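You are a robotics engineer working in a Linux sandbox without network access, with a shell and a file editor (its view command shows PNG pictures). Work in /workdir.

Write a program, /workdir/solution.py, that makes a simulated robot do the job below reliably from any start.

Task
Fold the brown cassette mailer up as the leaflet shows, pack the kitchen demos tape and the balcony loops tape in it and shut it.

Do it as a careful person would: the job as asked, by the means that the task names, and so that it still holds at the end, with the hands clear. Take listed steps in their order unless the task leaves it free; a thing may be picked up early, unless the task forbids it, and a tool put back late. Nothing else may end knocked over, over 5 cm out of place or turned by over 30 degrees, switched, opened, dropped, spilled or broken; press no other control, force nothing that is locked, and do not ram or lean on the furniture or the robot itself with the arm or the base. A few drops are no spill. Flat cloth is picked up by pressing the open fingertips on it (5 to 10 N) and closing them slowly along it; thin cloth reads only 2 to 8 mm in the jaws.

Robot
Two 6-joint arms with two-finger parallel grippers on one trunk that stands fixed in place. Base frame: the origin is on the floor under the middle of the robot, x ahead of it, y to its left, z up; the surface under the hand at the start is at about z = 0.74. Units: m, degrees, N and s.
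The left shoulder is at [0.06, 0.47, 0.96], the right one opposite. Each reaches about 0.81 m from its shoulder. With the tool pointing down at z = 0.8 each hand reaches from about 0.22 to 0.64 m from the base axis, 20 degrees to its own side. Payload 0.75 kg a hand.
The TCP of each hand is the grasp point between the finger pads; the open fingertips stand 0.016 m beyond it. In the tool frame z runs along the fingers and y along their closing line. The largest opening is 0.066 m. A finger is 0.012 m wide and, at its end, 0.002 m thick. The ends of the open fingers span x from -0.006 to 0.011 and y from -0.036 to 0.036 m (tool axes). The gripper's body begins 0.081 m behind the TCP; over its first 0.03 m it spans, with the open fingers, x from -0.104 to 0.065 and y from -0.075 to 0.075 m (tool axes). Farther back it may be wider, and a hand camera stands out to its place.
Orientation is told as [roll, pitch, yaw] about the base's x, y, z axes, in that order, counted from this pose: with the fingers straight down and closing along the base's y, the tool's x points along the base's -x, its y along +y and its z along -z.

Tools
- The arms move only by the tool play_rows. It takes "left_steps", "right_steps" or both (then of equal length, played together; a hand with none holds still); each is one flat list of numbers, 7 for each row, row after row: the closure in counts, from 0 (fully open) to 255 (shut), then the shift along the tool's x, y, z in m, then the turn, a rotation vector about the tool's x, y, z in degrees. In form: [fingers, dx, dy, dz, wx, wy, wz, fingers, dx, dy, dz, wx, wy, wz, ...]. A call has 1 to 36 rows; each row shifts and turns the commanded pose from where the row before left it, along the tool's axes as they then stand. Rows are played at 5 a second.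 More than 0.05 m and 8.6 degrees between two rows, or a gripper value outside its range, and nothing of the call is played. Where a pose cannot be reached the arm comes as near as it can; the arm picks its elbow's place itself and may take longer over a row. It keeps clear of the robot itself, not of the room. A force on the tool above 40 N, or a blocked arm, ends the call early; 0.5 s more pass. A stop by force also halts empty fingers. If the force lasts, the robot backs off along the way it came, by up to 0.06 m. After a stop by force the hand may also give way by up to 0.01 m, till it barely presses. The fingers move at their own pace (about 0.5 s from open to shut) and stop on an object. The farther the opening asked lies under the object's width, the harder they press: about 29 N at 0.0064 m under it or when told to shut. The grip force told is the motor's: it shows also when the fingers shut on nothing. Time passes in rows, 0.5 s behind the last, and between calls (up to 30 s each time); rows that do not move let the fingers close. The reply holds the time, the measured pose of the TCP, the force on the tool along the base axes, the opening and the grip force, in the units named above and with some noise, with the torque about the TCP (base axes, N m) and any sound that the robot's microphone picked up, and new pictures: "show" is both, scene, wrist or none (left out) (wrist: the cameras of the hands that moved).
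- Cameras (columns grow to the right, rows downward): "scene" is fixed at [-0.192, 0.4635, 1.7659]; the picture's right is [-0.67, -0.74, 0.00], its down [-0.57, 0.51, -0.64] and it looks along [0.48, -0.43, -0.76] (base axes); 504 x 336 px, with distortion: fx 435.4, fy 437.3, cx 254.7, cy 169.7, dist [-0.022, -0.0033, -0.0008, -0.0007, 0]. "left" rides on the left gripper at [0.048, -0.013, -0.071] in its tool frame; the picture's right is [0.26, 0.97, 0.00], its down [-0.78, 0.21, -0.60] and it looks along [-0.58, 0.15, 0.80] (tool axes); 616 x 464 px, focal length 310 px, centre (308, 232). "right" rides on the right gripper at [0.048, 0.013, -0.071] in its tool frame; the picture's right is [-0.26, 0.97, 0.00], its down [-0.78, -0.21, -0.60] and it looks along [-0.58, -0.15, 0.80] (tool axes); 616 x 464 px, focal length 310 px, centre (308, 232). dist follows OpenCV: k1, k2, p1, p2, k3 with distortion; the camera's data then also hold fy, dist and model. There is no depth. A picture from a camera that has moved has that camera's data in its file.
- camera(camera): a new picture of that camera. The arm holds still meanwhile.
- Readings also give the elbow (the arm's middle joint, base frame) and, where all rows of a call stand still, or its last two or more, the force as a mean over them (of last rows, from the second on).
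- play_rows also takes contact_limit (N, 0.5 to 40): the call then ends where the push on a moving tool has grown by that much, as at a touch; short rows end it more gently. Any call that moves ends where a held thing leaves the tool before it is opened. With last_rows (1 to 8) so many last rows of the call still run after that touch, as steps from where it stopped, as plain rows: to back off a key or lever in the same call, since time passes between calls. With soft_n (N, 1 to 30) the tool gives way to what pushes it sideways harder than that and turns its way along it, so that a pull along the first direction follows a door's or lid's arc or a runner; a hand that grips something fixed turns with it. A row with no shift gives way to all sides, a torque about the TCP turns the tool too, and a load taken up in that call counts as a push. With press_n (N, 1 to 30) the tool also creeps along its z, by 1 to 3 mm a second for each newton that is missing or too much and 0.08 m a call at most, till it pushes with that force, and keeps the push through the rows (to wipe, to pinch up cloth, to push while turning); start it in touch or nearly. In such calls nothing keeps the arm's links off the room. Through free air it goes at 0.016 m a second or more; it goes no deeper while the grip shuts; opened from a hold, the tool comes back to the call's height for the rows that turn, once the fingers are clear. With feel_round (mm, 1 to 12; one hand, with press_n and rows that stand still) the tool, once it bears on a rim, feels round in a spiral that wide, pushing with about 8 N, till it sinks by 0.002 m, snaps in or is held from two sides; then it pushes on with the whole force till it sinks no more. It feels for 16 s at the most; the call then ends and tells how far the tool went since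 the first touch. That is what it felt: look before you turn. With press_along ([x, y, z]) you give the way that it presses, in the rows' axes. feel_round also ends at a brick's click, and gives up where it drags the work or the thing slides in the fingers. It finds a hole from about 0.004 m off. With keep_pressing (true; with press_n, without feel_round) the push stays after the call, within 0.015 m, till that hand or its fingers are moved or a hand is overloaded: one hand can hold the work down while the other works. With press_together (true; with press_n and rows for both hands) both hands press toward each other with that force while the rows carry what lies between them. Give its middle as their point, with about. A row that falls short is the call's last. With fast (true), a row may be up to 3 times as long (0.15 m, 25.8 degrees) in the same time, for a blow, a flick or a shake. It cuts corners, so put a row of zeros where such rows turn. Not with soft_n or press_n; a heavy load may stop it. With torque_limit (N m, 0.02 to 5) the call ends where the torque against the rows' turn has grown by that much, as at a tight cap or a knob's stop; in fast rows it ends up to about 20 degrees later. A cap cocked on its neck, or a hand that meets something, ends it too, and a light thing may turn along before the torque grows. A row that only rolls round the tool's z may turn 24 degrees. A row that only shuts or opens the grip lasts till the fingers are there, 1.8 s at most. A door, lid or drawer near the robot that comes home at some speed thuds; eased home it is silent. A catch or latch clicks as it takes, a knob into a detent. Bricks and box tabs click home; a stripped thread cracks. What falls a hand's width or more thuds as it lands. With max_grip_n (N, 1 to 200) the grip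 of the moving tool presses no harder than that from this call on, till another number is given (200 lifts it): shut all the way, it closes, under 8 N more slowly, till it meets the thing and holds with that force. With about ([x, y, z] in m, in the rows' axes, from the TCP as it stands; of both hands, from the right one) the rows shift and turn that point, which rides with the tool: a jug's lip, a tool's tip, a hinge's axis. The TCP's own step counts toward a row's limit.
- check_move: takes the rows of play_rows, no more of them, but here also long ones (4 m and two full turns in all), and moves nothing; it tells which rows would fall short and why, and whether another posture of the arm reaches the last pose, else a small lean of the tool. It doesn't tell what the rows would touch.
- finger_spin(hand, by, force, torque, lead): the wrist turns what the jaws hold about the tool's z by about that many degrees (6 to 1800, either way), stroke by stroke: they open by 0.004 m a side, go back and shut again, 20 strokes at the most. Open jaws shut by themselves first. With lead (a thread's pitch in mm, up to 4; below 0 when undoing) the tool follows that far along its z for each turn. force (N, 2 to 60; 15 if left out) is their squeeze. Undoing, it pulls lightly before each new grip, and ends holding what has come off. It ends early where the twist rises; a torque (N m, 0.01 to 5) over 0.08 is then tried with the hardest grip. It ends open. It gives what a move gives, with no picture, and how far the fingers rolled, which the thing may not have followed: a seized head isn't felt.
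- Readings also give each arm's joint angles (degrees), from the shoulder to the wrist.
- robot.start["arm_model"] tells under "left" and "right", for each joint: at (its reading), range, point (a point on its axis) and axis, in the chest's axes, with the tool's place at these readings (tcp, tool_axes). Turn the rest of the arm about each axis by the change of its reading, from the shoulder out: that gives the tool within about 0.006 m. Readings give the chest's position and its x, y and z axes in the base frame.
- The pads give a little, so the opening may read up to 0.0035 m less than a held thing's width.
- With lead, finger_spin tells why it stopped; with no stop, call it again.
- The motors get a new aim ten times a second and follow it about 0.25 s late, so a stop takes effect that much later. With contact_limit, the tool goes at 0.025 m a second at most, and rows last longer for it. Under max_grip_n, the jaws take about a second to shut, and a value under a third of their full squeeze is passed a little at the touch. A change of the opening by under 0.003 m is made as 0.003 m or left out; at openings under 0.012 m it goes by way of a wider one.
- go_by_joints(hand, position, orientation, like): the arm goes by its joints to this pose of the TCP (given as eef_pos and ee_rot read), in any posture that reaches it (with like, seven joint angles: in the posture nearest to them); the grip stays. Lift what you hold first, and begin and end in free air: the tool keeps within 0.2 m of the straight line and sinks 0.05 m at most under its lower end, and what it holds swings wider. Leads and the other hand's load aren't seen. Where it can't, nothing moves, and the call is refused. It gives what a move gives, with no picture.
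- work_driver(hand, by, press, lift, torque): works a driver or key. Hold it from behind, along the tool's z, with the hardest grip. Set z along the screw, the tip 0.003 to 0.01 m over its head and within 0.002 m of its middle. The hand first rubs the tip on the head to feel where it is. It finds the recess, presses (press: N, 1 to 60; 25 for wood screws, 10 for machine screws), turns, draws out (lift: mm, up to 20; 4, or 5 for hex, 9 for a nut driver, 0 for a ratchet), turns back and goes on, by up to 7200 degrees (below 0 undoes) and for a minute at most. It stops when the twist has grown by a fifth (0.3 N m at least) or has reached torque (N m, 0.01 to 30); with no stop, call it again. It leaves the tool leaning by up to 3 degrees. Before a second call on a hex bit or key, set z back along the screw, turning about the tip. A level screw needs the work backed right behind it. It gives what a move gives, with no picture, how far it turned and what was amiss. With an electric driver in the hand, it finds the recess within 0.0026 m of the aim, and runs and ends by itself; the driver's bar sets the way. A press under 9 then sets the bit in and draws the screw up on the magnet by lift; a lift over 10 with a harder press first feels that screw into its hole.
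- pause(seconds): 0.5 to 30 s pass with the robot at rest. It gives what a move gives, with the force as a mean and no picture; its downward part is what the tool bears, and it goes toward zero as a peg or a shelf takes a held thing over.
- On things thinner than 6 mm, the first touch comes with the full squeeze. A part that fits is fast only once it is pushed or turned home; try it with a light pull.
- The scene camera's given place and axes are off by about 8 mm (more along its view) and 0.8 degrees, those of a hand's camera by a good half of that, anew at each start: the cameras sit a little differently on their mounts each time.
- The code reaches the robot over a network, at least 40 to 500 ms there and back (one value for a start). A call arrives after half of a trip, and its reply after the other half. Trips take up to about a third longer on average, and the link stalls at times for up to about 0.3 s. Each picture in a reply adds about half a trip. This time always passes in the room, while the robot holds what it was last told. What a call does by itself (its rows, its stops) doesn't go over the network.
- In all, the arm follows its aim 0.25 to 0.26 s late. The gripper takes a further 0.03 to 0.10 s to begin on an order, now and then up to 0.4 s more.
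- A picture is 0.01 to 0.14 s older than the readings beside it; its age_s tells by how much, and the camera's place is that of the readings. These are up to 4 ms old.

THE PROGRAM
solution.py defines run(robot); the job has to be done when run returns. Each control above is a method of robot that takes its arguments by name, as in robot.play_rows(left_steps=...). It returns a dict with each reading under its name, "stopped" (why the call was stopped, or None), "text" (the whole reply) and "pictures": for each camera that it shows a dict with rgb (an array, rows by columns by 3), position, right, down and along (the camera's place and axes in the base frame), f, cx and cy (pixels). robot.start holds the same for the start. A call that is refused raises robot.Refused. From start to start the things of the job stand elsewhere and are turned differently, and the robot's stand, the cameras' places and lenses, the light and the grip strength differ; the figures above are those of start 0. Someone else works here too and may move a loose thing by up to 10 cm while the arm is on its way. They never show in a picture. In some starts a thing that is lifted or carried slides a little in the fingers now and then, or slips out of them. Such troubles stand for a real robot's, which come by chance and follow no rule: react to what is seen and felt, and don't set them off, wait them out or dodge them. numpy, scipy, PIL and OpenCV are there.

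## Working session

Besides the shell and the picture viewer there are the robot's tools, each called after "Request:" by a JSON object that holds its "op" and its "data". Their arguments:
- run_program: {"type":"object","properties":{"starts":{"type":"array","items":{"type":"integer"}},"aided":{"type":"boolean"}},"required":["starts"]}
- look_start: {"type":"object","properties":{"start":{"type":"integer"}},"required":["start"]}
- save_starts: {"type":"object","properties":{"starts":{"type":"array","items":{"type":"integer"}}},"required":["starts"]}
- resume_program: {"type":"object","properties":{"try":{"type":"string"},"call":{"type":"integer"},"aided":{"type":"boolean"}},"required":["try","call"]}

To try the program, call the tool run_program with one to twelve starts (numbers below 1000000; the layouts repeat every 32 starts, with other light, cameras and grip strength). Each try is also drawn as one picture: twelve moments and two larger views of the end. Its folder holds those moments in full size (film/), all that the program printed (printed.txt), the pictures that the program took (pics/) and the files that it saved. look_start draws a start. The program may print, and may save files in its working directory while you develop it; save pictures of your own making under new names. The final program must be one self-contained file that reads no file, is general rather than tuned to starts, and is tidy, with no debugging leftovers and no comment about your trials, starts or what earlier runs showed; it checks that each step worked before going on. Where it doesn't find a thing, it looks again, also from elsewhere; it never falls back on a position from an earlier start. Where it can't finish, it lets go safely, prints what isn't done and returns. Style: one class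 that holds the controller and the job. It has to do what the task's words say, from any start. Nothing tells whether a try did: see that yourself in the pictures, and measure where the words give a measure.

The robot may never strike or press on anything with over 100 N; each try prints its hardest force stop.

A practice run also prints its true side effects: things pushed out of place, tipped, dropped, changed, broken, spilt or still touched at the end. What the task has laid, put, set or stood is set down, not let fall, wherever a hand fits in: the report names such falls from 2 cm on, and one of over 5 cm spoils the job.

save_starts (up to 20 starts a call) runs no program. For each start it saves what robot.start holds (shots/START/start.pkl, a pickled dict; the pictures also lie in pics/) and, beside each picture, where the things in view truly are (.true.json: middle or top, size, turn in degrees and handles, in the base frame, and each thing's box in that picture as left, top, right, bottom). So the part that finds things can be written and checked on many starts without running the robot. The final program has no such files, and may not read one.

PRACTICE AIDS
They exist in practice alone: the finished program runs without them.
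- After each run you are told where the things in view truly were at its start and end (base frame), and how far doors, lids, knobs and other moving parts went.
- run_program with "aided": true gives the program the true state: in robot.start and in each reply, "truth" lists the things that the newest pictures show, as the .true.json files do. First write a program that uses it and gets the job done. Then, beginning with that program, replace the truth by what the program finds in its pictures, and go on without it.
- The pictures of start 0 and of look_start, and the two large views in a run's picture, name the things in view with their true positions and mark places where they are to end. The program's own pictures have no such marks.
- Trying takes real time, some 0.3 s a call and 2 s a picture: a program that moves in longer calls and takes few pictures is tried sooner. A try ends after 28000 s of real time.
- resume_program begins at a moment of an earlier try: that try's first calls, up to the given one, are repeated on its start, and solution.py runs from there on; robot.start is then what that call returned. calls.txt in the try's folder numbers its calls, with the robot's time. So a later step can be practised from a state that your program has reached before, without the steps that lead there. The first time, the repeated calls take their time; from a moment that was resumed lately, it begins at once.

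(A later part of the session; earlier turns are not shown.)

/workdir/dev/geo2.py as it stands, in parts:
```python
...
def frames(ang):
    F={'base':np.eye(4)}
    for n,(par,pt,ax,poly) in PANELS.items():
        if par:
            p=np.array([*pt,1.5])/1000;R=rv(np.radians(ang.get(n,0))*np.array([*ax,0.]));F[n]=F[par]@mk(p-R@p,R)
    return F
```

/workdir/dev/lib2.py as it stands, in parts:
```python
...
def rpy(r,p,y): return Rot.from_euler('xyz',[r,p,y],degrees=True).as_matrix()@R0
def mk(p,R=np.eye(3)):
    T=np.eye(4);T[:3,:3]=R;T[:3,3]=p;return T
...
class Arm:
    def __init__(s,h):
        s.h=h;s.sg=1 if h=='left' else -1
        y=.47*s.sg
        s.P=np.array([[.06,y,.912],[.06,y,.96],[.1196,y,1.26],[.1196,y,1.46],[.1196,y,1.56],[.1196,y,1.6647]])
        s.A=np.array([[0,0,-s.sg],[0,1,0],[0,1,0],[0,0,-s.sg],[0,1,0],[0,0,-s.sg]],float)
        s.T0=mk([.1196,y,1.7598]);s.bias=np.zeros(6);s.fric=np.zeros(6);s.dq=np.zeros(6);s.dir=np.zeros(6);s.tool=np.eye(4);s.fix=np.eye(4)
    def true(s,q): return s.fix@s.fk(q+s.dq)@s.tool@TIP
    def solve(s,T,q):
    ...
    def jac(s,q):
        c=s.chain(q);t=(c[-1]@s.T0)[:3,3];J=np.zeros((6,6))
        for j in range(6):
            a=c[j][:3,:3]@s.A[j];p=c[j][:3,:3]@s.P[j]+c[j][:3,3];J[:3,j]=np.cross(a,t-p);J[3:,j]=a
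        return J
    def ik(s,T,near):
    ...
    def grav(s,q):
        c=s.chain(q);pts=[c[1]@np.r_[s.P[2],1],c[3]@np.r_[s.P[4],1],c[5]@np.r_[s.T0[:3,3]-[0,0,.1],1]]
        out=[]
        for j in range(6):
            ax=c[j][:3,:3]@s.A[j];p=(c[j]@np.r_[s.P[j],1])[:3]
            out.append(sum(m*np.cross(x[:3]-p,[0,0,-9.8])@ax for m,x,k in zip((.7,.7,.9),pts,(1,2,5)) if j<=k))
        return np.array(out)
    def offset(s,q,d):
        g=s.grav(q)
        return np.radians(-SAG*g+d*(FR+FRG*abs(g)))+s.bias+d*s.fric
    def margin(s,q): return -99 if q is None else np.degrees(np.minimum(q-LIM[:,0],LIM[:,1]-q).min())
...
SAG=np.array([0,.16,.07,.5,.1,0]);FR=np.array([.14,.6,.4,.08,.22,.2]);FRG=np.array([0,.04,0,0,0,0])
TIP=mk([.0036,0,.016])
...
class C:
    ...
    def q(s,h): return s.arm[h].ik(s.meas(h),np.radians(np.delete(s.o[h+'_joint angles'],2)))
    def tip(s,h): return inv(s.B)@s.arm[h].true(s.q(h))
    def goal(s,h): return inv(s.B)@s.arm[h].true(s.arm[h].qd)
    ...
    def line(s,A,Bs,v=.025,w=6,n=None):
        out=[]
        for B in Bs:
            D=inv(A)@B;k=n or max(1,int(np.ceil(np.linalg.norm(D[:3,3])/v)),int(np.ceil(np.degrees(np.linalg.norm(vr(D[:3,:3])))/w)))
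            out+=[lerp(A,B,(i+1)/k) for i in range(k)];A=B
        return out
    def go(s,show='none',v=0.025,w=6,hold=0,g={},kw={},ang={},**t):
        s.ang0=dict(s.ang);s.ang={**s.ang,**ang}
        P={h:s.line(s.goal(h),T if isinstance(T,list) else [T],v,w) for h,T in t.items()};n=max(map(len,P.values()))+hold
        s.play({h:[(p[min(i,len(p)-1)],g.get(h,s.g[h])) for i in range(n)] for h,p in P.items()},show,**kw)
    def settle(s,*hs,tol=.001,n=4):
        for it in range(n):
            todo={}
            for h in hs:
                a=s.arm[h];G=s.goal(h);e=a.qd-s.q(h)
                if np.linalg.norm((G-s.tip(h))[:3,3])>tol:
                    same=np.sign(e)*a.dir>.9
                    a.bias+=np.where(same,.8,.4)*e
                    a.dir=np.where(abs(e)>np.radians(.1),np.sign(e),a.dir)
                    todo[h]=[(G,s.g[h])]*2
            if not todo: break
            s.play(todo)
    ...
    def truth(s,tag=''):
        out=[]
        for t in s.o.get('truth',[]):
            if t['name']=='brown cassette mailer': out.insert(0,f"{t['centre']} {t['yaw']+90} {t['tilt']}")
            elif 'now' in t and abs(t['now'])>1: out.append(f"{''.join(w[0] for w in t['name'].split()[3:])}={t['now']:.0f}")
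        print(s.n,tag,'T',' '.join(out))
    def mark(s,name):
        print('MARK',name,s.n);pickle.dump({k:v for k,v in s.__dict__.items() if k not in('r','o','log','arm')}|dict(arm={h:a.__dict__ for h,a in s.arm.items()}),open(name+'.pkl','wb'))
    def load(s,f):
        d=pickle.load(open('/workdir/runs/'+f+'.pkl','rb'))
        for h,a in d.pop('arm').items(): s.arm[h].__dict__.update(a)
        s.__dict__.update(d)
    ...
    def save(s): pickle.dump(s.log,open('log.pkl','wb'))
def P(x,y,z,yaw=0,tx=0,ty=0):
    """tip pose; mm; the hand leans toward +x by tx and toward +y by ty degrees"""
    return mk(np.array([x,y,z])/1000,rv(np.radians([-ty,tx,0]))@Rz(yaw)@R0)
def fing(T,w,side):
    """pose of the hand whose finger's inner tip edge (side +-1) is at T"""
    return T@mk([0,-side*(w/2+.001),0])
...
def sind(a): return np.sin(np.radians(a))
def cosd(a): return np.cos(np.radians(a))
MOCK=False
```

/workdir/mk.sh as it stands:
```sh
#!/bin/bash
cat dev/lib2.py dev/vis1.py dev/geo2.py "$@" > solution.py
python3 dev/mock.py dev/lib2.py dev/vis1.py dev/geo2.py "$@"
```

View /workdir/start0/pics/000_scene.png

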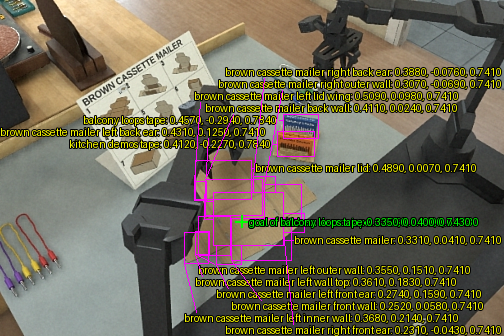

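```bash
cd /workdir; ls runs/020_start2 runs/020_start2/pics; cat runs/020_start2/printed.txt; cat shots/2/pics/000_scene.true.json | python3 -c "
import json,sys
d=json.load(sys.stdin)
for t in (d if isinstance(d,list) else d.get('things',d)): print(t)
"
```

```text
runs/020_start2:
a.pkl
calls.txt
film
film.png
log.pkl
pics
printed.txt
solution.py

runs/020_start2/pics:
027_scene.json
027_scene.png
034_left.json
034_left.png
036_left.json
036_left.png
037_left.json
037_left.png
041_left.json
041_left.png
041_scene.json
041_scene.png
048_left.json
048_left.png
050_left.json
050_left.png
051_left.json
051_left.png
055_left.json
055_left.png
055_scene.json
055_scene.png
 l tip [80.8 92.9  1.6] e [ 0.8 -1.1  4.1] [-0.3 -0.1 -0.3] F [-7.2, 4.4, 10.6] w 0.066 0.1
 l tip [80.2 92.   2.5] e [ 2.2 -2.   5.1] [-0.6 -0.9  0.1] F [4.5, -2.3, 0.2] w 0.0481 0.1
 l tip [75.6 92.2  4.1] e [-1.  -1.8  1.2] [-0.2 -0.4 -0.2] F [2.6, -2.1, -2.0] w 0.0164 0.0
26  T [0.329, 0.169, 0.742] -1.0 0
 l tip [73.6 93.8  6.5] e [-1.5 -0.2 -2.1] [0.  0.2 0. ] F [4.2, -2.8, -3.6] w 0.0 16.1
27  T [0.329, 0.169, 0.742] -1.0 0
 l tip [67.6 94.3 16.6] e [-2.1  0.3 -1.3] [-0.1  0.3  0. ] F [0.8, -0.7, 1.6] w 0.0 16.3
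28  T [0.329, 0.169, 0.742] -1.0 0
 l tip [67.3 93.4 23.4] e [-2.5 -0.6 -1.5] [ 0.3  0.5 -0.6] F [2.7, -2.2, -4.3] w 0.0 16.1
31  T [0.329, 0.169, 0.742] -1.0 0
 l tip [  1.5 171.1   1.1] e [ 1.5 -1.9  3.7] [-0.7 -0.2 -0.5] F [-6.4, 3.1, 17.9] w 0.0658 0.1
 l tip [  1.7 170.8   1.2] e [ 1.7 -0.2  3.7] [-0.2 -0.4 -0.6] F [-8.6, 8.9, 25.1] w 0.0655 8.5
 l tip [  2.  169.8   7.1] e [2.  0.2 4.2] [-0.4 -0.4 -0.3] F [-5.6, 7.6, 17.5] w 0.065 7.2
37  T [0.33, 0.168, 0.742] -1.0 0 liw=6 lwt=6
 l tip [  1.9 167.8  13.4] e [ 1.9 -0.3  4.8] [-0.6 -0.2 -0.3] F [-4.3, 6.4, 17.7] w 0.0645 5.9
38  T [0.33, 0.168, 0.742] -1.0 0 liw=12 lwt=12
 l tip [  2.  163.   23.5] e [2.  0.2 5.6] [-0.2 -0.3 -0. ] F [-3.1, 6.1, 14.9] w 0.0595 4.9
39  T [0.33, 0.168, 0.742] -1.0 0 liw=35 lwt=12
 l tip [ -1.9 161.9  23.6] e [-1.9 -0.8 -1.3] [-0.   0.7 -0.3] F [2.6, -2.1, -2.9] w 0.0434 0.1
42  T [0.331, 0.162, 0.742] 0.0 0 liw=13
MARK a 42
{'name': 'brown cassette mailer', 'centre': [0.336, 0.035, 0.741], 'size': [0.166, 0.105, 0.003], 'yaw': -94.0, 'tilt': 0, 'foot_top_z': [0.74, 0.743], 'box': [249, 178, 319, 246]}
{'name': 'kitchen demos tape', 'centre': [0.395, -0.265, 0.784], 'size': [0.017, 0.109, 0.07], 'yaw': -97.0, 'tilt': 0, 'foot_top_z': [0.749, 0.819], 'box': [275, 95, 316, 129]}
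{'name': 'brown cassette mailer inside', 'top': [0.34, 0.035, 0.743], 'size': [0.122, 0.078], 'yaw': -94.0}
{'name': 'balcony loops tape', 'centre': [0.386, -0.344, 0.784], 'size': [0.017, 0.109, 0.07], 'yaw': -97.0, 'tilt': 0, 'foot_top_z': [0.749, 0.819], 'box': [287, 81, 326, 114]}
{'name': 'tape stand', 'centre': [0.39, -0.304, 0.753], 'size': [0.14, 0.13, 0.027], 'yaw': -97.0, 'tilt': 0, 'foot_top_z': [0.74, 0.767], 'box': [269, 107, 329, 137]}
{'name': 'brown cassette mailer front wall', 'centre': [0.255, 0.041, 0.741], 'moves': 'turns', 'axis': [0.07, 1.0, 0.0], 'pivot': [0.283, 0.039, 0.741], 'now': 0.0, 'shut_open': [90.0, 0.0], 'box': [297, 191, 343, 255]}
{'name': 'brown cassette mailer right inner wall', 'centre': [0.324, -0.141, 0.741], 'handles': [[0.322, -0.161, 0.741]], 'moves': 'turns', 'axis': [-1.0, 0.07, 0.0], 'pivot': [0.326, -0.112, 0.741], 'now': 0.0, 'shut_open': [90.0, 0.0], 'box': [287, 147, 329, 172]}
{'name': 'brown cassette mailer right front ear', 'centre': [0.249, -0.062, 0.741], 'handles': [[0.251, -0.079, 0.741]], 'moves': 'turns', 'axis': [-1.0, 0.07, 0.0], 'pivot': [0.248, -0.039, 0.741], 'now': -0.0, 'shut_open': [90.0, 0.0], 'box': [320, 179, 343, 199]}
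{'name': 'brown cassette mailer right wall top', 'centre': [0.326, -0.109, 0.741], 'moves': 'turns', 'axis': [-1.0, 0.07, 0.0], 'pivot': [0.326, -0.105, 0.741], 'now': 0.0, 'shut_open': [90.0, 0.0], 'box': [286, 161, 325, 174]}
{'name': 'brown cassette mailer right outer wall', 'centre': [0.328, -0.077, 0.741], 'moves': 'turns', 'axis': [-1.0, 0.07, 0.0], 'pivot': [0.33, -0.048, 0.741], 'now': -0.0, 'shut_open': [90.0, 0.0], 'box': [277, 162, 326, 190]}
{'name': 'brown cassette mailer back wall', 'centre': [0.417, 0.03, 0.741], 'moves': 'turns', 'axis': [-0.07, -1.0, 0.0], 'pivot': [0.388, 0.032, 0.741], 'now': -0.0, 'shut_open': [90.0, 0.0], 'box': [225, 172, 276, 229]}
{'name': 'brown cassette mailer left front ear', 'centre': [0.263, 0.144, 0.741], 'handles': [[0.268, 0.161, 0.741]], 'moves': 'turns', 'axis': [1.0, -0.07, 0.0], 'pivot': [0.259, 0.121, 0.741], 'now': -0.0, 'shut_open': [90.0, 0.0], 'box': [292, 246, 323, 271]}
{'name': 'brown cassette mailer right back ear', 'centre': [0.409, -0.073, 0.741], 'handles': [[0.404, -0.09, 0.741]], 'moves': 'turns', 'axis': [-1.0, 0.07, 0.0], 'pivot': [0.412, -0.05, 0.741], 'now': 0.0, 'shut_open': [90.0, 0.0], 'box': [255, 161, 281, 178]}
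{'name': 'brown cassette mailer left outer wall', 'centre': [0.344, 0.148, 0.741], 'moves': 'turns', 'axis': [1.0, -0.07, 0.0], 'pivot': [0.342, 0.119, 0.741], 'now': -0.0, 'shut_open': [90.0, 0.0], 'box': [237, 230, 297, 270]}
{'name': 'brown cassette mailer left wall top', 'centre': [0.346, 0.18, 0.741], 'moves': 'turns', 'axis': [1.0, -0.07, 0.0], 'pivot': [0.346, 0.176, 0.741], 'now': 0.0, 'shut_open': [90.0, 0.0], 'box': [238, 252, 285, 271]}
{'name': 'brown cassette mailer left back ear', 'centre': [0.423, 0.133, 0.741], 'handles': [[0.42, 0.15, 0.741]], 'moves': 'turns', 'axis': [1.0, -0.07, 0.0], 'pivot': [0.423, 0.109, 0.741], 'now': 0.0, 'shut_open': [90.0, 0.0], 'box': [222, 220, 248, 246]}
```

```bash
cd /workdir; cat > dev/e10.py <<'E'
def G(panel,ang,x,y,psi,flip=1,dz=0):
    z=np.array([cosd(psi),sind(psi),0]);yy=np.array([0,0,flip*1.])
    return frames(ang)[panel]@mk(np.array([x,y,1.5+dz])/1000,np.c_[np.cross(yy,z),yy,z])
def run(robot):
    c=C(robot);c.load('014_start2/a');c.B=mk([.3238,.168,.74])
    try:
        def L(a,z,w,x=45.5,y=92):
            T=P(x,y,z,-90,-a);return fing(T,w,-np.sign(T[0,1]))
        def zs(w=.066):
            T=c.tip('left');p=[(T@[0,s*(w/2+.001),0,1])[:3]*1000 for s in(1,-1)];p.sort(key=lambda q:q[0]);print('A',p[0],'B',p[1],c.o['left_wrist_force'],c.o['left_width'],c.o['left_grasp_force'])
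        c.go(left=L(-1,70,.066),g=dict(left=0));c.go(left=L(1,7,.066),hold=1);c.settle('left')
        c.go(left=L(1,-1,.066),v=.003,hold=2);zs()
        c.go(left=[L(1,8,.066),L(-6,11,.066)],hold=1)
        c.go(left=L(-6,3.5,.066),v=.003,hold=2);zs()
        c.go(left=[L(-6,11,.066),L(-2,7,.066)],hold=1)
        c.go(left=L(-2,-2,.066),v=.003,hold=2);zs()
        c.go(left=L(-2,-2,.062),g=dict(left=255),hold=2,kw=dict(max_grip_n=12));zs()
        for aa in((1,3,6,9),(12,16,20),(24,28,32,36,40)):
            c.go(left=[L(a,-2,.06) for a in aa],show='wrist',ang=dict(back=aa[-1]));zs(c.o['left_width']);c.truth()
        c.mark('a')
    finally: c.save()
E
./mk.sh dev/e10.py
```

```text
A [45.5 92.  -1. ] B [113.49  92.     0.19] [-0.6, -0.4, -0.8] 0.066 0.0
A [45.5 92.   3.5] B [113.13  92.    -3.61] [-0.6, -0.4, -0.8] 0.066 0.0
A [45.5 92.  -2. ] B [113.46  92.    -4.37] [-0.6, -0.4, -0.8] 0.066 0.0
A [43.5  92.   -1.93] B [111.46  92.    -4.3 ] [-0.6, -0.4, -0.8] 0.066 0.0
A [42.54 92.   -2.47] B [109.7   92.     8.17] [-0.6, -0.4, -0.8] 0.066 0.0
A [42.68 92.   -3.03] B [106.58  92.    20.23] [-0.6, -0.4, -0.8] 0.066 0.0
A [43.2  92.   -3.93] B [95.29 92.   39.78] [-0.6, -0.4, -0.8] 0.066 0.0
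```

Request:
{"op": "resume_program", "data": {"try": "014_start2", "call": 20, "aided": true}}

```text
start 2: the program ran to its end; ended at 50 s after 11 calls; force stops 0; side effects: none; picture: runs/021_start2/film.png
truly, at the start (base frame, m): brown cassette mailer middle [0.336, 0.035, 0.741], turned -94.0 degrees; kitchen demos tape middle [0.395, -0.265, 0.784], turned -97.0 degrees; brown cassette mailer inside top [0.34, 0.035, 0.743], turned -94.0 degrees; balcony loops tape middle [0.386, -0.344, 0.784], turned -97.0 degrees; tape stand middle [0.39, -0.304, 0.753], turned -97.0 degrees; brown cassette mailer front wall middle [0.255, 0.041, 0.741], turned to 0.0 degrees (shut 90.0, open 0.0); brown cassette mailer right inner wall middle [0.324, -0.141, 0.741], turned to 0.0 degrees (shut 90.0, open 0.0); brown cassette mailer right front ear middle [0.249, -0.062, 0.741], turned to -0.0 degrees (shut 90.0, open 0.0); brown cassette mailer right wall top middle [0.326, -0.109, 0.741], turned to 0.0 degrees (shut 90.0, open 0.0); brown cassette mailer right outer wall middle [0.328, -0.077, 0.741], turned to -0.0 degrees (shut 90.0, open 0.0); brown cassette mailer back wall middle [0.417, 0.03, 0.741], turned to -0.0 degrees (shut 90.0, open 0.0); brown cassette mailer left front ear middle [0.263, 0.144, 0.741], turned to -0.0 degrees (shut 90.0, open 0.0); brown cassette mailer right back ear middle [0.409, -0.073, 0.741], turned to 0.0 degrees (shut 90.0, open 0.0); brown cassette mailer left outer wall middle [0.344, 0.148, 0.741], turned to -0.0 degrees (shut 90.0, open 0.0); brown cassette mailer left wall top middle [0.346, 0.18, 0.741], turned to 0.0 degrees (shut 90.0, open 0.0); brown cassette mailer left back ear middle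 [0.423, 0.133, 0.741], turned to 0.0 degrees (shut 90.0, open 0.0)
truly, at the end (base frame, m): brown cassette mailer middle [0.323, 0.17, 0.742], turned -91.0 degrees; kitchen demos tape middle [0.395, -0.265, 0.784], turned -97.0 degrees; balcony loops tape middle [0.386, -0.344, 0.784], turned -97.0 degrees; brown cassette mailer left back ear middle [0.405, 0.271, 0.741], turned to 0.0 degrees (shut 90.0, open 0.0); brown cassette mailer left outer wall middle [0.325, 0.283, 0.742], turned to 0.1 degrees (shut 90.0, open 0.0); brown cassette mailer left wall top middle [0.326, 0.315, 0.742], turned to 0.0 degrees (shut 90.0, open 0.0); brown cassette mailer back wall middle [0.404, 0.168, 0.741], turned to 0.0 degrees (shut 90.0, open 0.0); brown cassette mailer left inner wall middle [0.327, 0.347, 0.742], turned to -0.0 degrees (shut 90.0, open 0.0); brown cassette mailer left lid wing middle [0.487, 0.259, 0.742], turned to 0.0 degrees (shut 90.0, open 0.0); brown cassette mailer left front ear middle [0.245, 0.275, 0.742], turned to 0.1 degrees (shut 90.0, open 0.0); brown cassette mailer lid middle [0.484, 0.166, 0.742], turned to -0.0 degrees (shut 90.0, open 0.0); brown cassette mailer front wall middle [0.241, 0.172, 0.742], turned to 0.0 degrees (shut 90.0, open 0.0); brown cassette mailer right back ear middle [0.4, 0.065, 0.742], turned to 0.0 degrees (shut 90.0, open 0.0); brown cassette mailer tuck flap middle [0.56, 0.164, 0.742], turned to -0.0 degrees (shut 90.0, open 0.0); brown cassette mailer right outer wall middle [0.32, 0.058, 0.742], turned to 0.0 degrees (shut 90.0, open 0.0); brown cassette mailer right lid wing middle [0.482, 0.073, 0.742], turned to 0.0 degrees (shut 90.0, open 0.0)
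truly, parts that move: brown cassette mailer front wall turns from 90 (shut) to 0 (open) degrees: 0 at the start, 0 to 0 on the way, 0 at the end; brown cassette mailer right inner wall turns from 90 (shut) to 0 (open) degrees: 0 at the start, 0 to 0 on the way, 0 at the end; brown cassette mailer right front ear turns from 90 (shut) to 0 (open) degrees: -0 at the start, -0 to -0 on the way, -0 at the end; brown cassette mailer right wall top turns from 90 (shut) to 0 (open) degrees: 0 at the start, 0 to 0 on the way, 0 at the end; brown cassette mailer right outer wall turns from 90 (shut) to 0 (open) degrees: -0 at the start, -0 to -0 on the way, 0 at the end; brown cassette mailer back wall turns from 90 (shut) to 0 (open) degrees: -0 at the start, -0 to 0.1 on the way, 0 at the end; brown cassette mailer left front ear turns from 90 (shut) to 0 (open) degrees: -0 at the start, -0 to 0.1 on the way, 0.1 at the end; brown cassette mailer right back ear turns from 90 (shut) to 0 (open) degrees: 0 at the start, 0 to 0 on the way, 0 at the end
A [45.01 91.88  2.18] B [112.99  91.49   3.48] [-1.2, 1.2, 16.4] 0.066 0.1
A [46.46 91.29  5.79] B [114.13  91.01  -0.89] [-6.6, 3.9, 8.7] 0.0653 0.1
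A [45.49 91.13  2.3 ] B [113.47  90.93   0.5 ] [-3.5, 2.8, 13.7] 0.066 0.0
A [44.71 90.63  2.71] B [112.7   90.31   1.25] [3.0, -1.3, 0.4] 0.0543 0.2
A [63.47 89.81  3.04] B [88.04 89.68  7.09] [3.4, -1.8, -1.5] 0.0229 0.0
29  T [0.322, 0.17, 0.742] -1.0 0
A [71.89 92.1   6.38] B [73.77 92.1   7.06] [4.0, -2.6, -3.8] 0.0 6.9
30  T [0.323, 0.17, 0.742] -1.0 0
A [66.   92.78 15.61] B [67.55 92.77 16.88] [1.3, -1.6, 2.4] 0.0 7.3
31  T [0.323, 0.17, 0.742] -1.0 0
MARK a 31
```

```bash
cd /workdir; cat > dev/t15.py <<'E'
exec(open('dev/lib2.py').read())
import glob
D={'left':[],'right':[]}
for f in sorted(glob.glob('runs/01[4-9]_start2/log.pkl')+glob.glob('runs/02*_start2/log.pkl')):
    for e in pickle.load(open(f,'rb')):
        o=e['o']
        if o.get('stopped'): continue
        for h in D:
            a=Arm(h);M=mk(o[h+'_eef_pos'],rpy(*o[h+'_ee_rot']));q=a.ik(M,np.radians(np.delete(o[h+'_joint angles'],2)));qc=a.ik(e['cmd'][h],q)
            if qc is None or q is None: continue
            tau=-a.jac(q).T@np.r_[o[h+'_wrist_force'],o[h+'_moment']]
            D[h].append(np.r_[np.degrees(qc-q),tau,a.grav(q)])
for h in D:
    X=np.array(D[h]);X=X[abs(X[:,:6]).max(1)<6];print(h,len(X))
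    for j in range(6):
        A=np.c_[X[:,6+j],X[:,12+j],np.ones(len(X))];k,*_=np.linalg.lstsq(A,X[:,j],rcond=None);r=X[:,j]-A@k
        print(j,k.round(3),'rms',r.std().round(3),'sd',X[:,j].std().round(2),'tau sd',X[:,6+j].std().round(2))
E
python3 dev/t15.py
```

```text
left 89
0 [0.23 0.   0.08] rms 0.181 sd 0.21 tau sd 0.47
1 [ 0.32 -0.01 -1.07] rms 0.816 sd 0.98 tau sd 1.71
2 [ 0.21 -0.04 -0.18] rms 0.191 sd 0.39 tau sd 1.61
3 [ 0.36 -0.18  0.02] rms 0.301 sd 0.31 tau sd 0.18
4 [ 0.11 -0.66 -0.04] rms 0.338 sd 0.37 tau sd 1.05
5 [ 2.9   0.   -0.03] rms 0.402 sd 0.43 tau sd 0.05
right 96
0 [0.06 0.   0.06] rms 0.115 sd 0.12 tau sd 0.28
1 [ 0.19  0.07 -1.2 ] rms 0.429 sd 0.53 tau sd 0.98
2 [ 0.2  -0.65  2.56] rms 0.142 sd 0.25 tau sd 0.83
3 [-0.29 -0.42  0.09] rms 0.384 sd 0.39 tau sd 0.09
4 [-0.05 -0.38  0.06] rms 0.138 sd 0.16 tau sd 0.53
5 [-2.31  0.   -0.22] rms 0.354 sd 0.36 tau sd 0.02
```

```bash
cd /workdir; cat > dev/t16.py <<'E'
exec(open('dev/lib2.py').read())
import sys
for f in sys.argv[2:]:
    print(f)
    for e in pickle.load(open(f'runs/{f}/log.pkl','rb')):
        o=e['o']
        for h in [sys.argv[1]]:
            a=Arm(h);M=mk(o[h+'_eef_pos'],rpy(*o[h+'_ee_rot']));q=a.ik(M,np.radians(np.delete(o[h+'_joint angles'],2)));qc=a.ik(e['cmd'][h],q)
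            tau=-a.jac(q).T@np.r_[o[h+'_wrist_force'],o[h+'_moment']]
            print(e['n'],np.degrees(qc-q),np.degrees(e['qd'][h]-q),tau,o[h+'_wrist_force'],bool(o['stopped']))
E
python3 dev/t16.py left 021_start2 020_start2; cat runs/021_start2/calls.txt | tail -5; python3 -c "
import pickle
print(pickle.load(open('runs/021_start2/log.pkl','rb'))[2]['o']['text'])"
```

```text
021_start2
21 [ 0.03 -2.16 -0.08 -0.19  0.44  0.04] [ 0.04 -0.14 -0.31 -0.25  0.42  0.39] [-0.22 -0.01  1.6  -0.05  1.12  0.01] [4.0, -3.1, -2.0] False
22 [ 0.18 -0.2   0.14 -0.1  -0.21  0.24] [-0.09  0.04 -0.12 -0.04  0.21  0.19] [ 0.18  0.73  0.75  0.02  0.14 -0.02] [1.4, -0.4, 1.5] False
23 [ 0.16  0.29  0.1   0.05 -0.74  0.19] [-0.12  0.53 -0.14  0.11 -0.32  0.14] [ 0.1   5.56  1.83 -0.06 -0.96  0.07] [-1.2, 1.2, 16.4] False
24 [-0.14 -0.28 -0.82  0.33  0.51 -0.47] [-0.13  0.   -0.28  0.21  0.48 -0.12] [-0.64 -0.47 -1.79 -0.15 -0.9   0.03] [-5.1, 1.4, 1.0] False
25 [-0.08  0.1  -0.58  0.22 -0.36 -0.26] [-0.07  0.38 -0.05  0.09  0.05  0.09] [-0.01  1.93 -1.61  0.08 -1.71 -0.08] [-6.6, 3.9, 8.7] False
26 [ 0.33 -2.28  0.06 -0.48 -0.23  0.51] [ 0.06 -0.2  -0.2  -0.44  0.19  0.47] [ 0.13  0.12  2.19 -0.01  1.18 -0.03] [5.9, -3.4, -2.6] False
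27 [ 0.09  0.57 -0.17  0.15 -0.39 -0.2 ] [-0.18  0.83 -0.36  0.17  0.03 -0.14] [ 0.22  4.2   0.34 -0.05 -1.36 -0.  ] [-3.5, 2.8, 13.7] False
28 [ 0.17 -1.15 -0.14  0.01 -0.04  0.2 ] [-0.1   0.93 -0.41  0.01  0.38  0.15] [ 0.21  0.62  1.26  0.05  0.45 -0.01] [3.0, -1.3, 0.4] False
29 [-0.02 -1.57  0.09 -0.01 -0.19  0.02] [-0.29  0.4  -0.19  0.06  0.24 -0.03] [0.15 0.04 1.23 0.13 0.55 0.01] [3.4, -1.8, -1.5] False
30 [ 0.23 -2.03  0.06 -0.15 -0.09  0.03] [-0.04 -0.16 -0.23 -0.05  0.33 -0.02] [ 0.06 -0.69  1.17  0.13  0.43  0.02] [4.0, -2.6, -3.8] False
31 [ 0.3   0.01  0.19 -0.78  0.66  0.86] [ 0.03  0.07 -0.15 -0.66  0.58  0.81] [-0.22  1.28  1.34  0.22 -0.18 -0.04] [1.3, -1.6, 2.4] False
020_start2
21 [ 0.   -2.11 -0.15 -0.03  0.27 -0.18] [ 0.01 -0.09 -0.37 -0.1   0.25  0.17] [-0.19  0.1   1.75 -0.03  1.02  0.01] [4.5, -3.3, -1.4] False
22 [ 0.   -0.35  0.13  0.21 -0.13 -0.44] [ 0.01 -0.1  -0.13  0.1   0.29 -0.09] [0.   0.74 0.74 0.02 0.13 0.01] [1.2, -0.7, 1.5] False
23 [ 0.03 -0.39 -0.63  0.08  0.3  -0.34] [ 0.03 -0.1  -0.04 -0.11  0.16  0.08] [-0.03 -0.49 -1.85 -0.07 -0.86 -0.03] [-4.5, 2.6, 0.9] False
24 [ 0.02  0.25 -0.48 -0.08 -0.74  0.05] [ 0.02  0.54  0.1  -0.27 -0.43  0.48] [-0.11  2.04 -2.05 -0.03 -2.23  0.1 ] [-7.2, 4.4, 10.6] False
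25 [ 0.19 -1.25 -0.04  0.14  0.15 -0.15] [-0.06  0.85 -0.26 -0.05  0.45 -0.08] [0.15 1.07 2.17 0.11 0.98 0.02] [4.5, -2.3, 0.2] False
26 [-0.07 -1.7  -0.09  0.34  0.06 -0.47] [-0.35  0.31 -0.32  0.33  0.37 -0.44] [-0.17 -0.18  1.    0.03  0.57  0.03] [2.6, -2.1, -2.0] False
27 [ 0.17 -2.18  0.16 -0.02 -0.16 -0.21] [-0.11 -0.27 -0.08 -0.    0.15 -0.19] [ 0.07 -0.55  1.33  0.1   0.48 -0.03] [4.2, -2.8, -3.6] False
28 [ 0.17 -0.1   0.04  0.09  0.39 -0.44] [-0.11 -0.01 -0.25  0.12  0.2  -0.41] [-0.08  0.78  0.75  0.13 -0.11 -0.02] [0.8, -0.7, 1.6] False
29 [ 0.1  -1.79  0.13 -0.    0.1   0.08] [-0.17 -0.02 -0.16 -0.12  0.36  0.5 ] [-0.07 -0.9   0.71  0.17  0.13  0.03] [2.7, -2.2, -4.3] False
30 [-0.05 -1.94  0.14  0.03 -0.3  -0.23] [-0.33 -0.18 -0.14 -0.09 -0.05  0.19] [-0.36 -0.64  0.87  0.22  0.33  0.02] [2.4, -2.7, -3.5] False
31 [ 0.12 -1.79  0.1   0.18  0.33 -0.3 ] [-0.16 -0.16 -0.15  0.09  0.15  0.13] [-0.17 -0.52  0.93  0.2   0.47  0.01] [3.0, -2.6, -3.0] False
32 [-0.19 -1.69 -0.08  0.15  0.62 -0.03] [-0.19 -0.08 -0.29 -0.04  0.48  0.4 ] [ 0.09 -0.18  1.56  0.09  1.1   0.03] [4.6, -1.8, -3.3] False
33 [-0.1  -0.15  0.04  0.53  0.02 -0.71] [-0.1  -0.12 -0.23  0.34  0.33 -0.29] [ 0.03  0.67  0.47 -0.   -0.03 -0.01] [0.6, -0.2, 2.4] False
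34 [-0.13 -1.84 -0.56  0.23  0.18 -0.28] [-0.04 -0.1   0.06 -0.24 -0.09  0.38] [ 0.27 -1.22 -0.77  0.03 -0.1  -0.04] [-0.1, 0.9, -3.8] False
35 [ 0.07  0.6  -0.55 -0.62 -0.47  0.96] [ 0.15  0.69  0.06 -1.08 -0.29  1.61] [-0.18  3.85 -0.81 -0.1  -1.4   0.16] [-6.4, 3.1, 17.9] False
36 [ 0.33  0.67 -0.68  0.39 -0.09  0.53] [ 0.13  0.76 -0.07 -0.06 -0.2   0.78] [ 1.02  5.36 -1.61  0.22 -1.99  0.21] [-8.6, 8.9, 25.1] False
37 [ 0.5   0.74 -0.71  0.05  0.12  0.56] [ 0.3   0.86 -0.09 -0.22 -0.16  0.81] [ 1.12  3.78 -1.33  0.3  -1.8   0.15] [-5.6, 7.6, 17.5] False
38 [ 0.53  0.84 -0.74 -0.12  0.16  0.74] [ 0.33  1.01 -0.12 -0.36 -0.13  0.99] [ 1.08  4.14 -0.81  0.27 -2.03  0.06] [-4.3, 6.4, 17.7] False
39 [ 0.4   0.65 -0.66  0.29 -0.15  0.1 ] [ 0.2   0.91 -0.05  0.1  -0.47  0.36] [ 1.12  3.46 -1.18  0.52 -2.53  0.02] [-3.1, 6.1, 14.9] False
40 [ 0.06 -2.24  0.18 -0.07  0.31  0.06] [-0.14 -0.21  0.05 -0.42 -0.01  0.72] [-0.2  -0.15  1.19  0.19  0.95  0.01] [2.6, -2.1, -2.9] False
41 [ 0.11 -2.07  0.11  0.11  0.5  -0.26] [-0.09 -0.05 -0.06 -0.24  0.18  0.4 ] [-0.47  0.11  1.91  0.26  1.36 -0.  ] [3.6, -3.6, -3.2] False
42 [ 0.1  -2.13 -0.62  0.08  0.29 -0.11] [-0.1  -0.05  0.05 -0.25 -0.03  0.54] [ 0.05 -0.89 -0.13 -0.06  0.6  -0.03] [0.5, 0.1, -3.5] False
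27 42.8 s play_rows
28 44.1 s play_rows
29 46.3 s play_rows
30 47.9 s play_rows
31 49.7 s play_rows
clock: 36.3
left_eef_pos: [0.4021, 0.2553, 0.7594]
left_ee_rot: [2.3, 0.9, -93.8]
left_wrist_force: [-1.2, 1.2, 16.4]
left_mean force: [-1.32, 1.61, 14.3]
left_moment: [0.14, 0.78, -0.05]
left_width: 0.066
left_grasp_force: 0.1
left_joint angles: [33.1, 30.7, 0.0, 109.0, -3.1, 38.8, -58.4]
left_elbow: [0.231, 0.3591, 1.1879]
right_eef_pos: [0.2995, -0.301, 0.9938]
right_ee_rot: [-0.6, 1.0, -0.2]
right_wrist_force: [-0.3, 0.3, -0.2]
right_mean force: [0.79, 0.39, -0.5]
right_moment: [-0.04, -0.06, 0.0]
right_width: 0.066
right_grasp_force: 0.1
right_joint angles: [35.2, -10.1, 0.0, 114.0, 0.1, 77.3, 35.4]
right_elbow: [0.0649, -0.4658, 1.266]
left joints allow a turn about the tool's z of: [110.0, -230.0]
chest position: [-0.0002, -0.0002, 0.9599]
chest axes: [[1.0, 0.0, 0.0003], [0.0, 1.0, 0.0001], [-0.0003, -0.0001, 1.0]]
```

```bash
cd /workdir; cat > dev/t17.py <<'E'
exec(open('dev/lib2.py').read())
import glob
im=np.full((600,1500,3),255,np.uint8)
for f in sorted(glob.glob('runs/00[6-9]_start2/log.pkl')+glob.glob('runs/01[0-9]_start*/log.pkl')+glob.glob('runs/02*_start2/log.pkl')):
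    prev={}
    for e in pickle.load(open(f,'rb')):
        o=e['o']
        if o.get('stopped') or 'cmd' not in e: continue
        for r,h in enumerate(('left','right')):
            a=Arm(h);M=mk(o[h+'_eef_pos'],rpy(*o[h+'_ee_rot']));q=a.ik(M,np.radians(np.delete(o[h+'_joint angles'],2)))
            if q is None: continue
            qc=a.ik(e['cmd'][h],q)
            if qc is None: continue
            tau=-a.jac(q).T@np.r_[o.get(h+'_mean force',o[h+'_wrist_force']),o[h+'_moment']];d=np.degrees(q-prev.get(h,q));prev[h]=q
            for j in range(5):
                x=int(150+300*j+40*np.degrees(qc-q)[j]);y=int(150+300*r-20*tau[j])
                cv2.circle(im,(x,y),2,(0,0,255) if d[j]>.1 else (255,0,0) if d[j]<-.1 else (0,160,0),-1)
for j in range(5):
    for r in range(2):
        cv2.line(im,(300*j+10,150+300*r),(300*j+290,150+300*r),(150,150,150));cv2.line(im,(300*j+150,10+300*r),(300*j+150,290+300*r),(150,150,150))
        for k in range(-3,4): cv2.line(im,(300*j+150+40*k,147+300*r),(300*j+150+40*k,153+300*r),(0,0,0));cv2.line(im,(300*j+147,150+300*r+40*k),(300*j+153,150+300*r+40*k),(0,0,0))
cv2.imwrite('m.png',im)
E
python3 dev/t17.py
```

```text
(no output)
```

View /workdir/m.png

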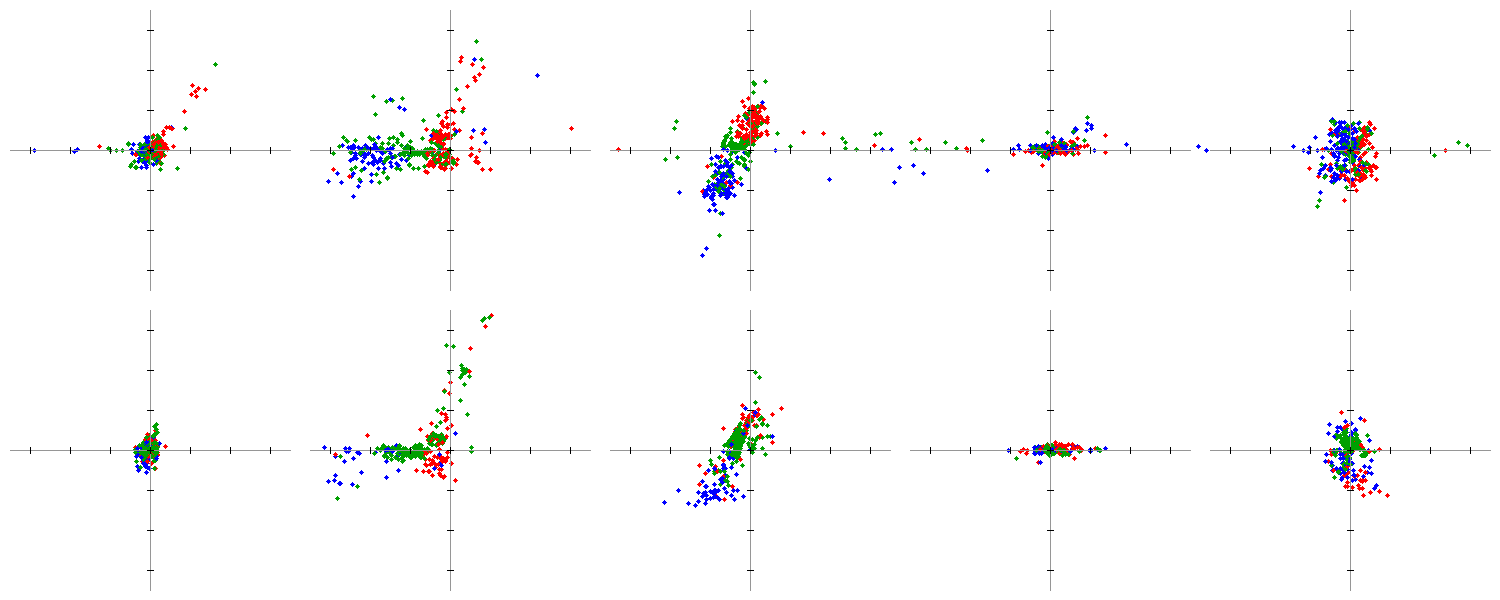

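```bash
cd /workdir; python3 - <<'E'
s=open('dev/lib2.py').read()
s=s.replace("s.fix=np.eye(4)\n","s.fix=np.eye(4);s.push=np.zeros(6)\n",1)
s=s.replace("return np.radians(-SAG*g+d*(FR+FRG*abs(g)))+s.bias+d*s.fric","return np.radians(-SAG*g+d*(FR+FRG*abs(g))+GIVE*(s.jac(q).T@s.push))+s.bias+d*s.fric")
s=s.replace("TIP=mk(","GIVE=np.array([.43,.2,.2,.6,.3,1.]);TIP=mk(",1)
s=s.replace("    def settle(","""    def press(s,h,F,side=0):
        a=s.arm[h];T=a.true(a.qd);F=np.array([0,0,-F]) if np.isscalar(F) else s.B[:3,:3]@F
        a.push=np.r_[F,np.cross(T[:3,:3]@[.0036,side*.034,.016],F)]
    def settle(""",1)
s+='''def G(panel,ang,x,y,psi,flip=1,dz=0):
    z=np.array([cosd(psi),sind(psi),0]);yy=np.array([0,0,flip*1.])
    return frames(ang)[panel]@mk(np.array([x,y,1.5+dz])/1000,np.c_[np.cross(yy,z),yy,z])
'''
open('dev/lib2.py','w').write(s)
E
cat > dev/e10.py <<'E'
def run(robot):
    c=C(robot);c.load('014_start2/a');c.B=mk([.3238,.168,.74])
    try:
        def L(a,z,w,x=45.5,y=92):
            T=P(x,y,z,-90,-a);return fing(T,w,-np.sign(T[0,1]))
        def zs():
            if MOCK: return
            w=c.o['left_width'];T=c.tip('left');p=[(T@[0,s*(w/2+.001),0,1])[:3]*1000 for s in(1,-1)];p.sort(key=lambda q:q[0]);print('A',p[0],'B',p[1],c.o['left_wrist_force'],c.o['left_width'],c.o['left_grasp_force'])
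        c.go(left=L(-1,70,.066),g=dict(left=0));c.go(left=L(-1.7,6,.066),hold=1);c.settle('left')
        c.go(left=L(-1.7,2.5,.066),v=.002)
        c.press('left',18,-np.sign(L(0,0,0)[0,1]));c.go(left=c.goal('left'),hold=1);zs()
        c.go(left=c.goal('left'),g=dict(left=255),hold=4,kw=dict(max_grip_n=11));zs()
        for aa in((0,2,4,6,9),(12,16,20),(24,28,32,36,40)):
            c.go(left=[L(a,2.5,.064) for a in aa],show='wrist',ang=dict(back=aa[-1]));zs();c.truth()
        c.mark('a')
    finally: c.save()
E
./mk.sh dev/e10.py
```

```text
(no output)
```

Request:
{"op": "resume_program", "data": {"try": "014_start2", "call": 20, "aided": true}}

```text
start 2: the program ran to its end; ended at 53 s after 10 calls; force stops 0; side effects: none; picture: runs/022_start2/film.png
truly, at the start (base frame, m): brown cassette mailer middle [0.336, 0.035, 0.741], turned -94.0 degrees; kitchen demos tape middle [0.395, -0.265, 0.784], turned -97.0 degrees; brown cassette mailer inside top [0.34, 0.035, 0.743], turned -94.0 degrees; balcony loops tape middle [0.386, -0.344, 0.784], turned -97.0 degrees; tape stand middle [0.39, -0.304, 0.753], turned -97.0 degrees; brown cassette mailer front wall middle [0.255, 0.041, 0.741], turned to 0.0 degrees (shut 90.0, open 0.0); brown cassette mailer right inner wall middle [0.324, -0.141, 0.741], turned to 0.0 degrees (shut 90.0, open 0.0); brown cassette mailer right front ear middle [0.249, -0.062, 0.741], turned to -0.0 degrees (shut 90.0, open 0.0); brown cassette mailer right wall top middle [0.326, -0.109, 0.741], turned to 0.0 degrees (shut 90.0, open 0.0); brown cassette mailer right outer wall middle [0.328, -0.077, 0.741], turned to -0.0 degrees (shut 90.0, open 0.0); brown cassette mailer back wall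 middle [0.417, 0.03, 0.741], turned to -0.0 degrees (shut 90.0, open 0.0); brown cassette mailer left front ear middle [0.263, 0.144, 0.741], turned to -0.0 degrees (shut 90.0, open 0.0); brown cassette mailer right back ear middle [0.409, -0.073, 0.741], turned to 0.0 degrees (shut 90.0, open 0.0); brown cassette mailer left outer wall middle [0.344, 0.148, 0.741], turned to -0.0 degrees (shut 90.0, open 0.0); brown cassette mailer left wall top middle [0.346, 0.18, 0.741], turned to 0.0 degrees (shut 90.0, open 0.0); brown cassette mailer left back ear middle [0.423, 0.133, 0.741], turned to 0.0 degrees (shut 90.0, open 0.0)
truly, at the end (base frame, m): brown cassette mailer middle [0.327, 0.172, 0.742], turned -90.0 degrees; kitchen demos tape middle [0.395, -0.265, 0.784], turned -97.0 degrees; balcony loops tape middle [0.386, -0.344, 0.784], turned -97.0 degrees; brown cassette mailer left back ear middle [0.407, 0.275, 0.742], turned to 0.2 degrees (shut 90.0, open 0.0); brown cassette mailer left outer wall middle [0.327, 0.285, 0.742], turned to -0.0 degrees (shut 90.0, open 0.0); brown cassette mailer left wall top middle [0.327, 0.317, 0.742], turned to 0.1 degrees (shut 90.0, open 0.0); brown cassette mailer left inner wall middle [0.327, 0.349, 0.742], turned to 0.0 degrees (shut 90.0, open 0.0); brown cassette mailer back wall middle [0.409, 0.172, 0.742], turned to 0.4 degrees (shut 90.0, open 0.0); brown cassette mailer left lid wing middle [0.489, 0.265, 0.742], turned to 0.2 degrees (shut 90.0, open 0.0); brown cassette mailer left front ear middle [0.247, 0.275, 0.742], turned to 0.2 degrees (shut 90.0, open 0.0); brown cassette mailer lid middle [0.489, 0.172, 0.742], turned to -0.6 degrees (shut 90.0, open 0.0); brown cassette mailer front wall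 middle [0.246, 0.172, 0.742], turned to 0.0 degrees (shut 90.0, open 0.0); brown cassette mailer right back ear middle [0.407, 0.069, 0.742], turned to 0.0 degrees (shut 90.0, open 0.0); brown cassette mailer tuck flap middle [0.565, 0.172, 0.742], turned to 0.1 degrees (shut 90.0, open 0.0); brown cassette mailer right outer wall middle [0.327, 0.06, 0.742], turned to 0.1 degrees (shut 90.0, open 0.0); brown cassette mailer right lid wing middle [0.489, 0.079, 0.742], turned to 0.0 degrees (shut 90.0, open 0.0)
truly, parts that move: brown cassette mailer front wall turns from 90 (shut) to 0 (open) degrees: 0 at the start, 0 to 0 on the way, 0 at the end; brown cassette mailer right inner wall turns from 90 (shut) to 0 (open) degrees: 0 at the start, 0 to 0 on the way, 0 at the end; brown cassette mailer right front ear turns from 90 (shut) to 0 (open) degrees: -0 at the start, -0 to -0 on the way, -0 at the end; brown cassette mailer right wall top turns from 90 (shut) to 0 (open) degrees: 0 at the start, 0 to 0 on the way, 0 at the end; brown cassette mailer right outer wall turns from 90 (shut) to 0 (open) degrees: -0 at the start, -0 to 0.1 on the way, 0.1 at the end; brown cassette mailer back wall turns from 90 (shut) to 0 (open) degrees: -0 at the start, -0 to 12.1 on the way, 0.4 at the end; brown cassette mailer left front ear turns from 90 (shut) to 0 (open) degrees: -0 at the start, -0 to 0.2 on the way, 0.2 at the end; brown cassette mailer right back ear turns from 90 (shut) to 0 (open) degrees: 0 at the start, 0 to 0 on the way, 0 at the end
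A [45.92 91.63  2.04] B [113.88  91.9   -0.37] [0.5, 1.1, 20.6] 0.066 0.0
A [46.86 91.51  2.09] B [110.21  91.76  -0.38] [-1.0, -0.2, 21.6] 0.0614 8.9
A [45.83 92.47  2.35] B [107.68  93.19  11.98] [7.4, -5.4, 6.2] 0.0606 8.5
28  T [0.324, 0.17, 0.742] 0.0 0 lbe=4 bw=12
A [51.62 95.57  3.6 ] B [89.86 95.56 16.95] [2.3, -1.3, 0.9] 0.0385 0.0
29  T [0.327, 0.172, 0.742] 0.0 0
A [63.76 99.75 11.8 ] B [65.32 99.73 13.05] [2.1, -0.6, 0.9] 0.0 2.1
30  T [0.327, 0.172, 0.742] 0.0 0
MARK a 30
```

```bash
cd /workdir; python3 dev/t16.py left 022_start2 014_start2; python3 - <<'E'
exec(open('dev/lib2.py').read())
for f in('022','014'):
  for e in pickle.load(open(f'runs/{f}_start2/log.pkl','rb')):
    a=Arm('left');print(e['n'],np.degrees(e['qd']['left']),a.grav(e['qd']['left']))
E
```

```text
022_start2
21 [ 0.12 -2.11 -0.18 -0.14  0.34  0.  ] [ 0.13 -0.09 -0.4  -0.21  0.32  0.35] [-0.18 -0.28  0.94 -0.03  0.82  0.01] [2.6, -2.1, -2.2] False
22 [-0.08 -0.17 -0.15  0.45  0.28 -0.8 ] [-0.07  0.08 -0.24  0.34  0.69 -0.45] [0.04 0.67 0.65 0.04 0.1  0.02] [1.1, -0.5, 1.4] False
23 [-0.15 -0.19 -0.88  0.31  0.78 -0.25] [-0.08 -0.   -0.24 -0.08  0.48  0.45] [-0.13 -0.12 -1.44  0.   -0.73  0.05] [-3.9, 2.2, 1.5] False
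24 [ 0.04 -0.37 -0.59  0.16  0.33 -0.04] [ 0.17 -0.18  0.24 -0.19 -0.35  0.09] [ 0.24 -0.56 -2.28  0.05 -1.09 -0.01] [-5.2, 3.9, 1.3] False
25 [-0.01 -0.27 -0.56 -0.01 -0.05 -0.01] [ 0.12 -0.08  0.26 -0.37 -0.3   0.16] [ 0.2   0.29 -0.79  0.09 -0.69  0.01] [-1.9, 1.8, 2.4] False
26 [ 0.03  0.9   0.08 -0.18 -0.21  0.1 ] [ 0.16 -0.25  0.32 -0.44 -0.27  0.26] [ 0.48  7.53  3.16  0.01 -0.89  0.02] [0.5, 1.1, 20.6] False
27 [-0.03  0.96 -0.03 -0.32 -0.32  0.15] [ 0.1  -0.2   0.2  -0.58 -0.39  0.3 ] [-0.23  7.7   3.   -0.33 -1.12 -0.04] [-1.0, -0.2, 21.6] False
28 [ 0.17 -0.52  0.4   0.11  0.26 -0.7 ] [ 0.02  0.05 -0.23 -0.09  0.04 -0.58] [-0.1   3.81  4.83 -0.06  1.52 -0.12] [7.4, -5.4, 6.2] False
29 [-0.03 -0.6  -0.02  0.13  0.03 -0.29] [-0.18 -0.11 -0.7  -0.15 -0.25 -0.18] [0.1  0.75 1.23 0.15 0.25 0.01] [2.3, -1.3, 0.9] False
30 [ 0.19 -0.17  0.07  0.38  0.21 -0.45] [ 0.04 -1.45 -0.6  -0.02 -0.09 -0.35] [ 0.23  0.64  0.92  0.14 -0.16 -0.01] [2.1, -0.6, 0.9] False
014_start2
21 [ 32.37  22.83 105.92  -1.39  51.48 -59.96] [ 0.    7.53  3.67  0.01 -0.    0.  ]
22 [ 32.17  31.49 106.69  -0.78  42.66 -60.66] [ 0.    7.8   3.12  0.01 -0.01 -0.  ]
23 [ 32.17  31.49 106.69  -0.78  42.66 -60.66] [ 0.    7.8   3.12  0.01 -0.01  0.  ]
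24 [ 32.17  31.49 106.69  -0.78  42.66 -60.66] [ 0.    7.8   3.12  0.01 -0.01 -0.  ]
25 [ 32.17  31.98 106.69  -0.77  42.17 -60.68] [ 0.    7.81  3.09  0.01 -0.01 -0.  ]
26 [ 32.17  31.98 106.69  -0.77  42.17 -60.68] [ 0.    7.81  3.09  0.01 -0.01  0.  ]
27 [ 32.17  31.98 106.69  -0.77  42.17 -60.68] [ 0.    7.81  3.09  0.01 -0.01  0.  ]
28 [ 35.53  27.25 115.33 -12.32  29.81 -47.81] [0.   7.27 2.98 0.06 0.11 0.  ]
29 [ 39.57  24.17 123.16 -39.36  20.28 -18.57] [ 0.    6.78  2.79  0.1   0.09 -0.  ]
30 [  48.48   24.46  134.23 -106.43   28.99   55.46] [ 0.    6.12  2.1   0.15 -0.48 -0.  ]Traceback (most recent call last):
  File "/workdir/dev/t16.py", line 10, in <module>
    print(e['n'],np.degrees(qc-q),np.degrees(e['qd'][h]-q),tau,o[h+'_wrist_force'],bool(o['stopped']))
          ~^^^^^
KeyError: 'n'
Traceback (most recent call last):
  File "<stdin>", line 4, in <module>
KeyError: 'n'
```

```bash
cd /workdir; python3 - <<'E'
s=open('dev/lib2.py').read()
s=s.replace("return np.radians(-SAG*g+d*(FR+FRG*abs(g))+GIVE*(s.jac(q).T@s.push))+s.bias+d*s.fric","t=s.jac(q).T@s.push;k=np.ones(6);k[1:3]=.3+.7*np.clip(abs(1-t[1:3]/g[1:3]),0,1)\n        return np.radians(-SAG*g+k*d*(FR+FRG*abs(g))+GIVE*t)+s.bias+d*s.fric")
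open('dev/lib2.py','w').write(s)
E
sed -i "s/c.press('left',18/c.press('left',21/; s/for aa in((0,2,4,6,9),(12,16,20),(24,28,32,36,40))/for aa in((0,2,4,6,9),(12,15,18,21),(24,27,30),(33,36,39,42))/; s/show='wrist',//" dev/e10.py; sed -i "s/;zs();c.truth()/;zs();c.pic('left')/" dev/e10.py; ./mk.sh dev/e10.py
```

```text
(no output)
```

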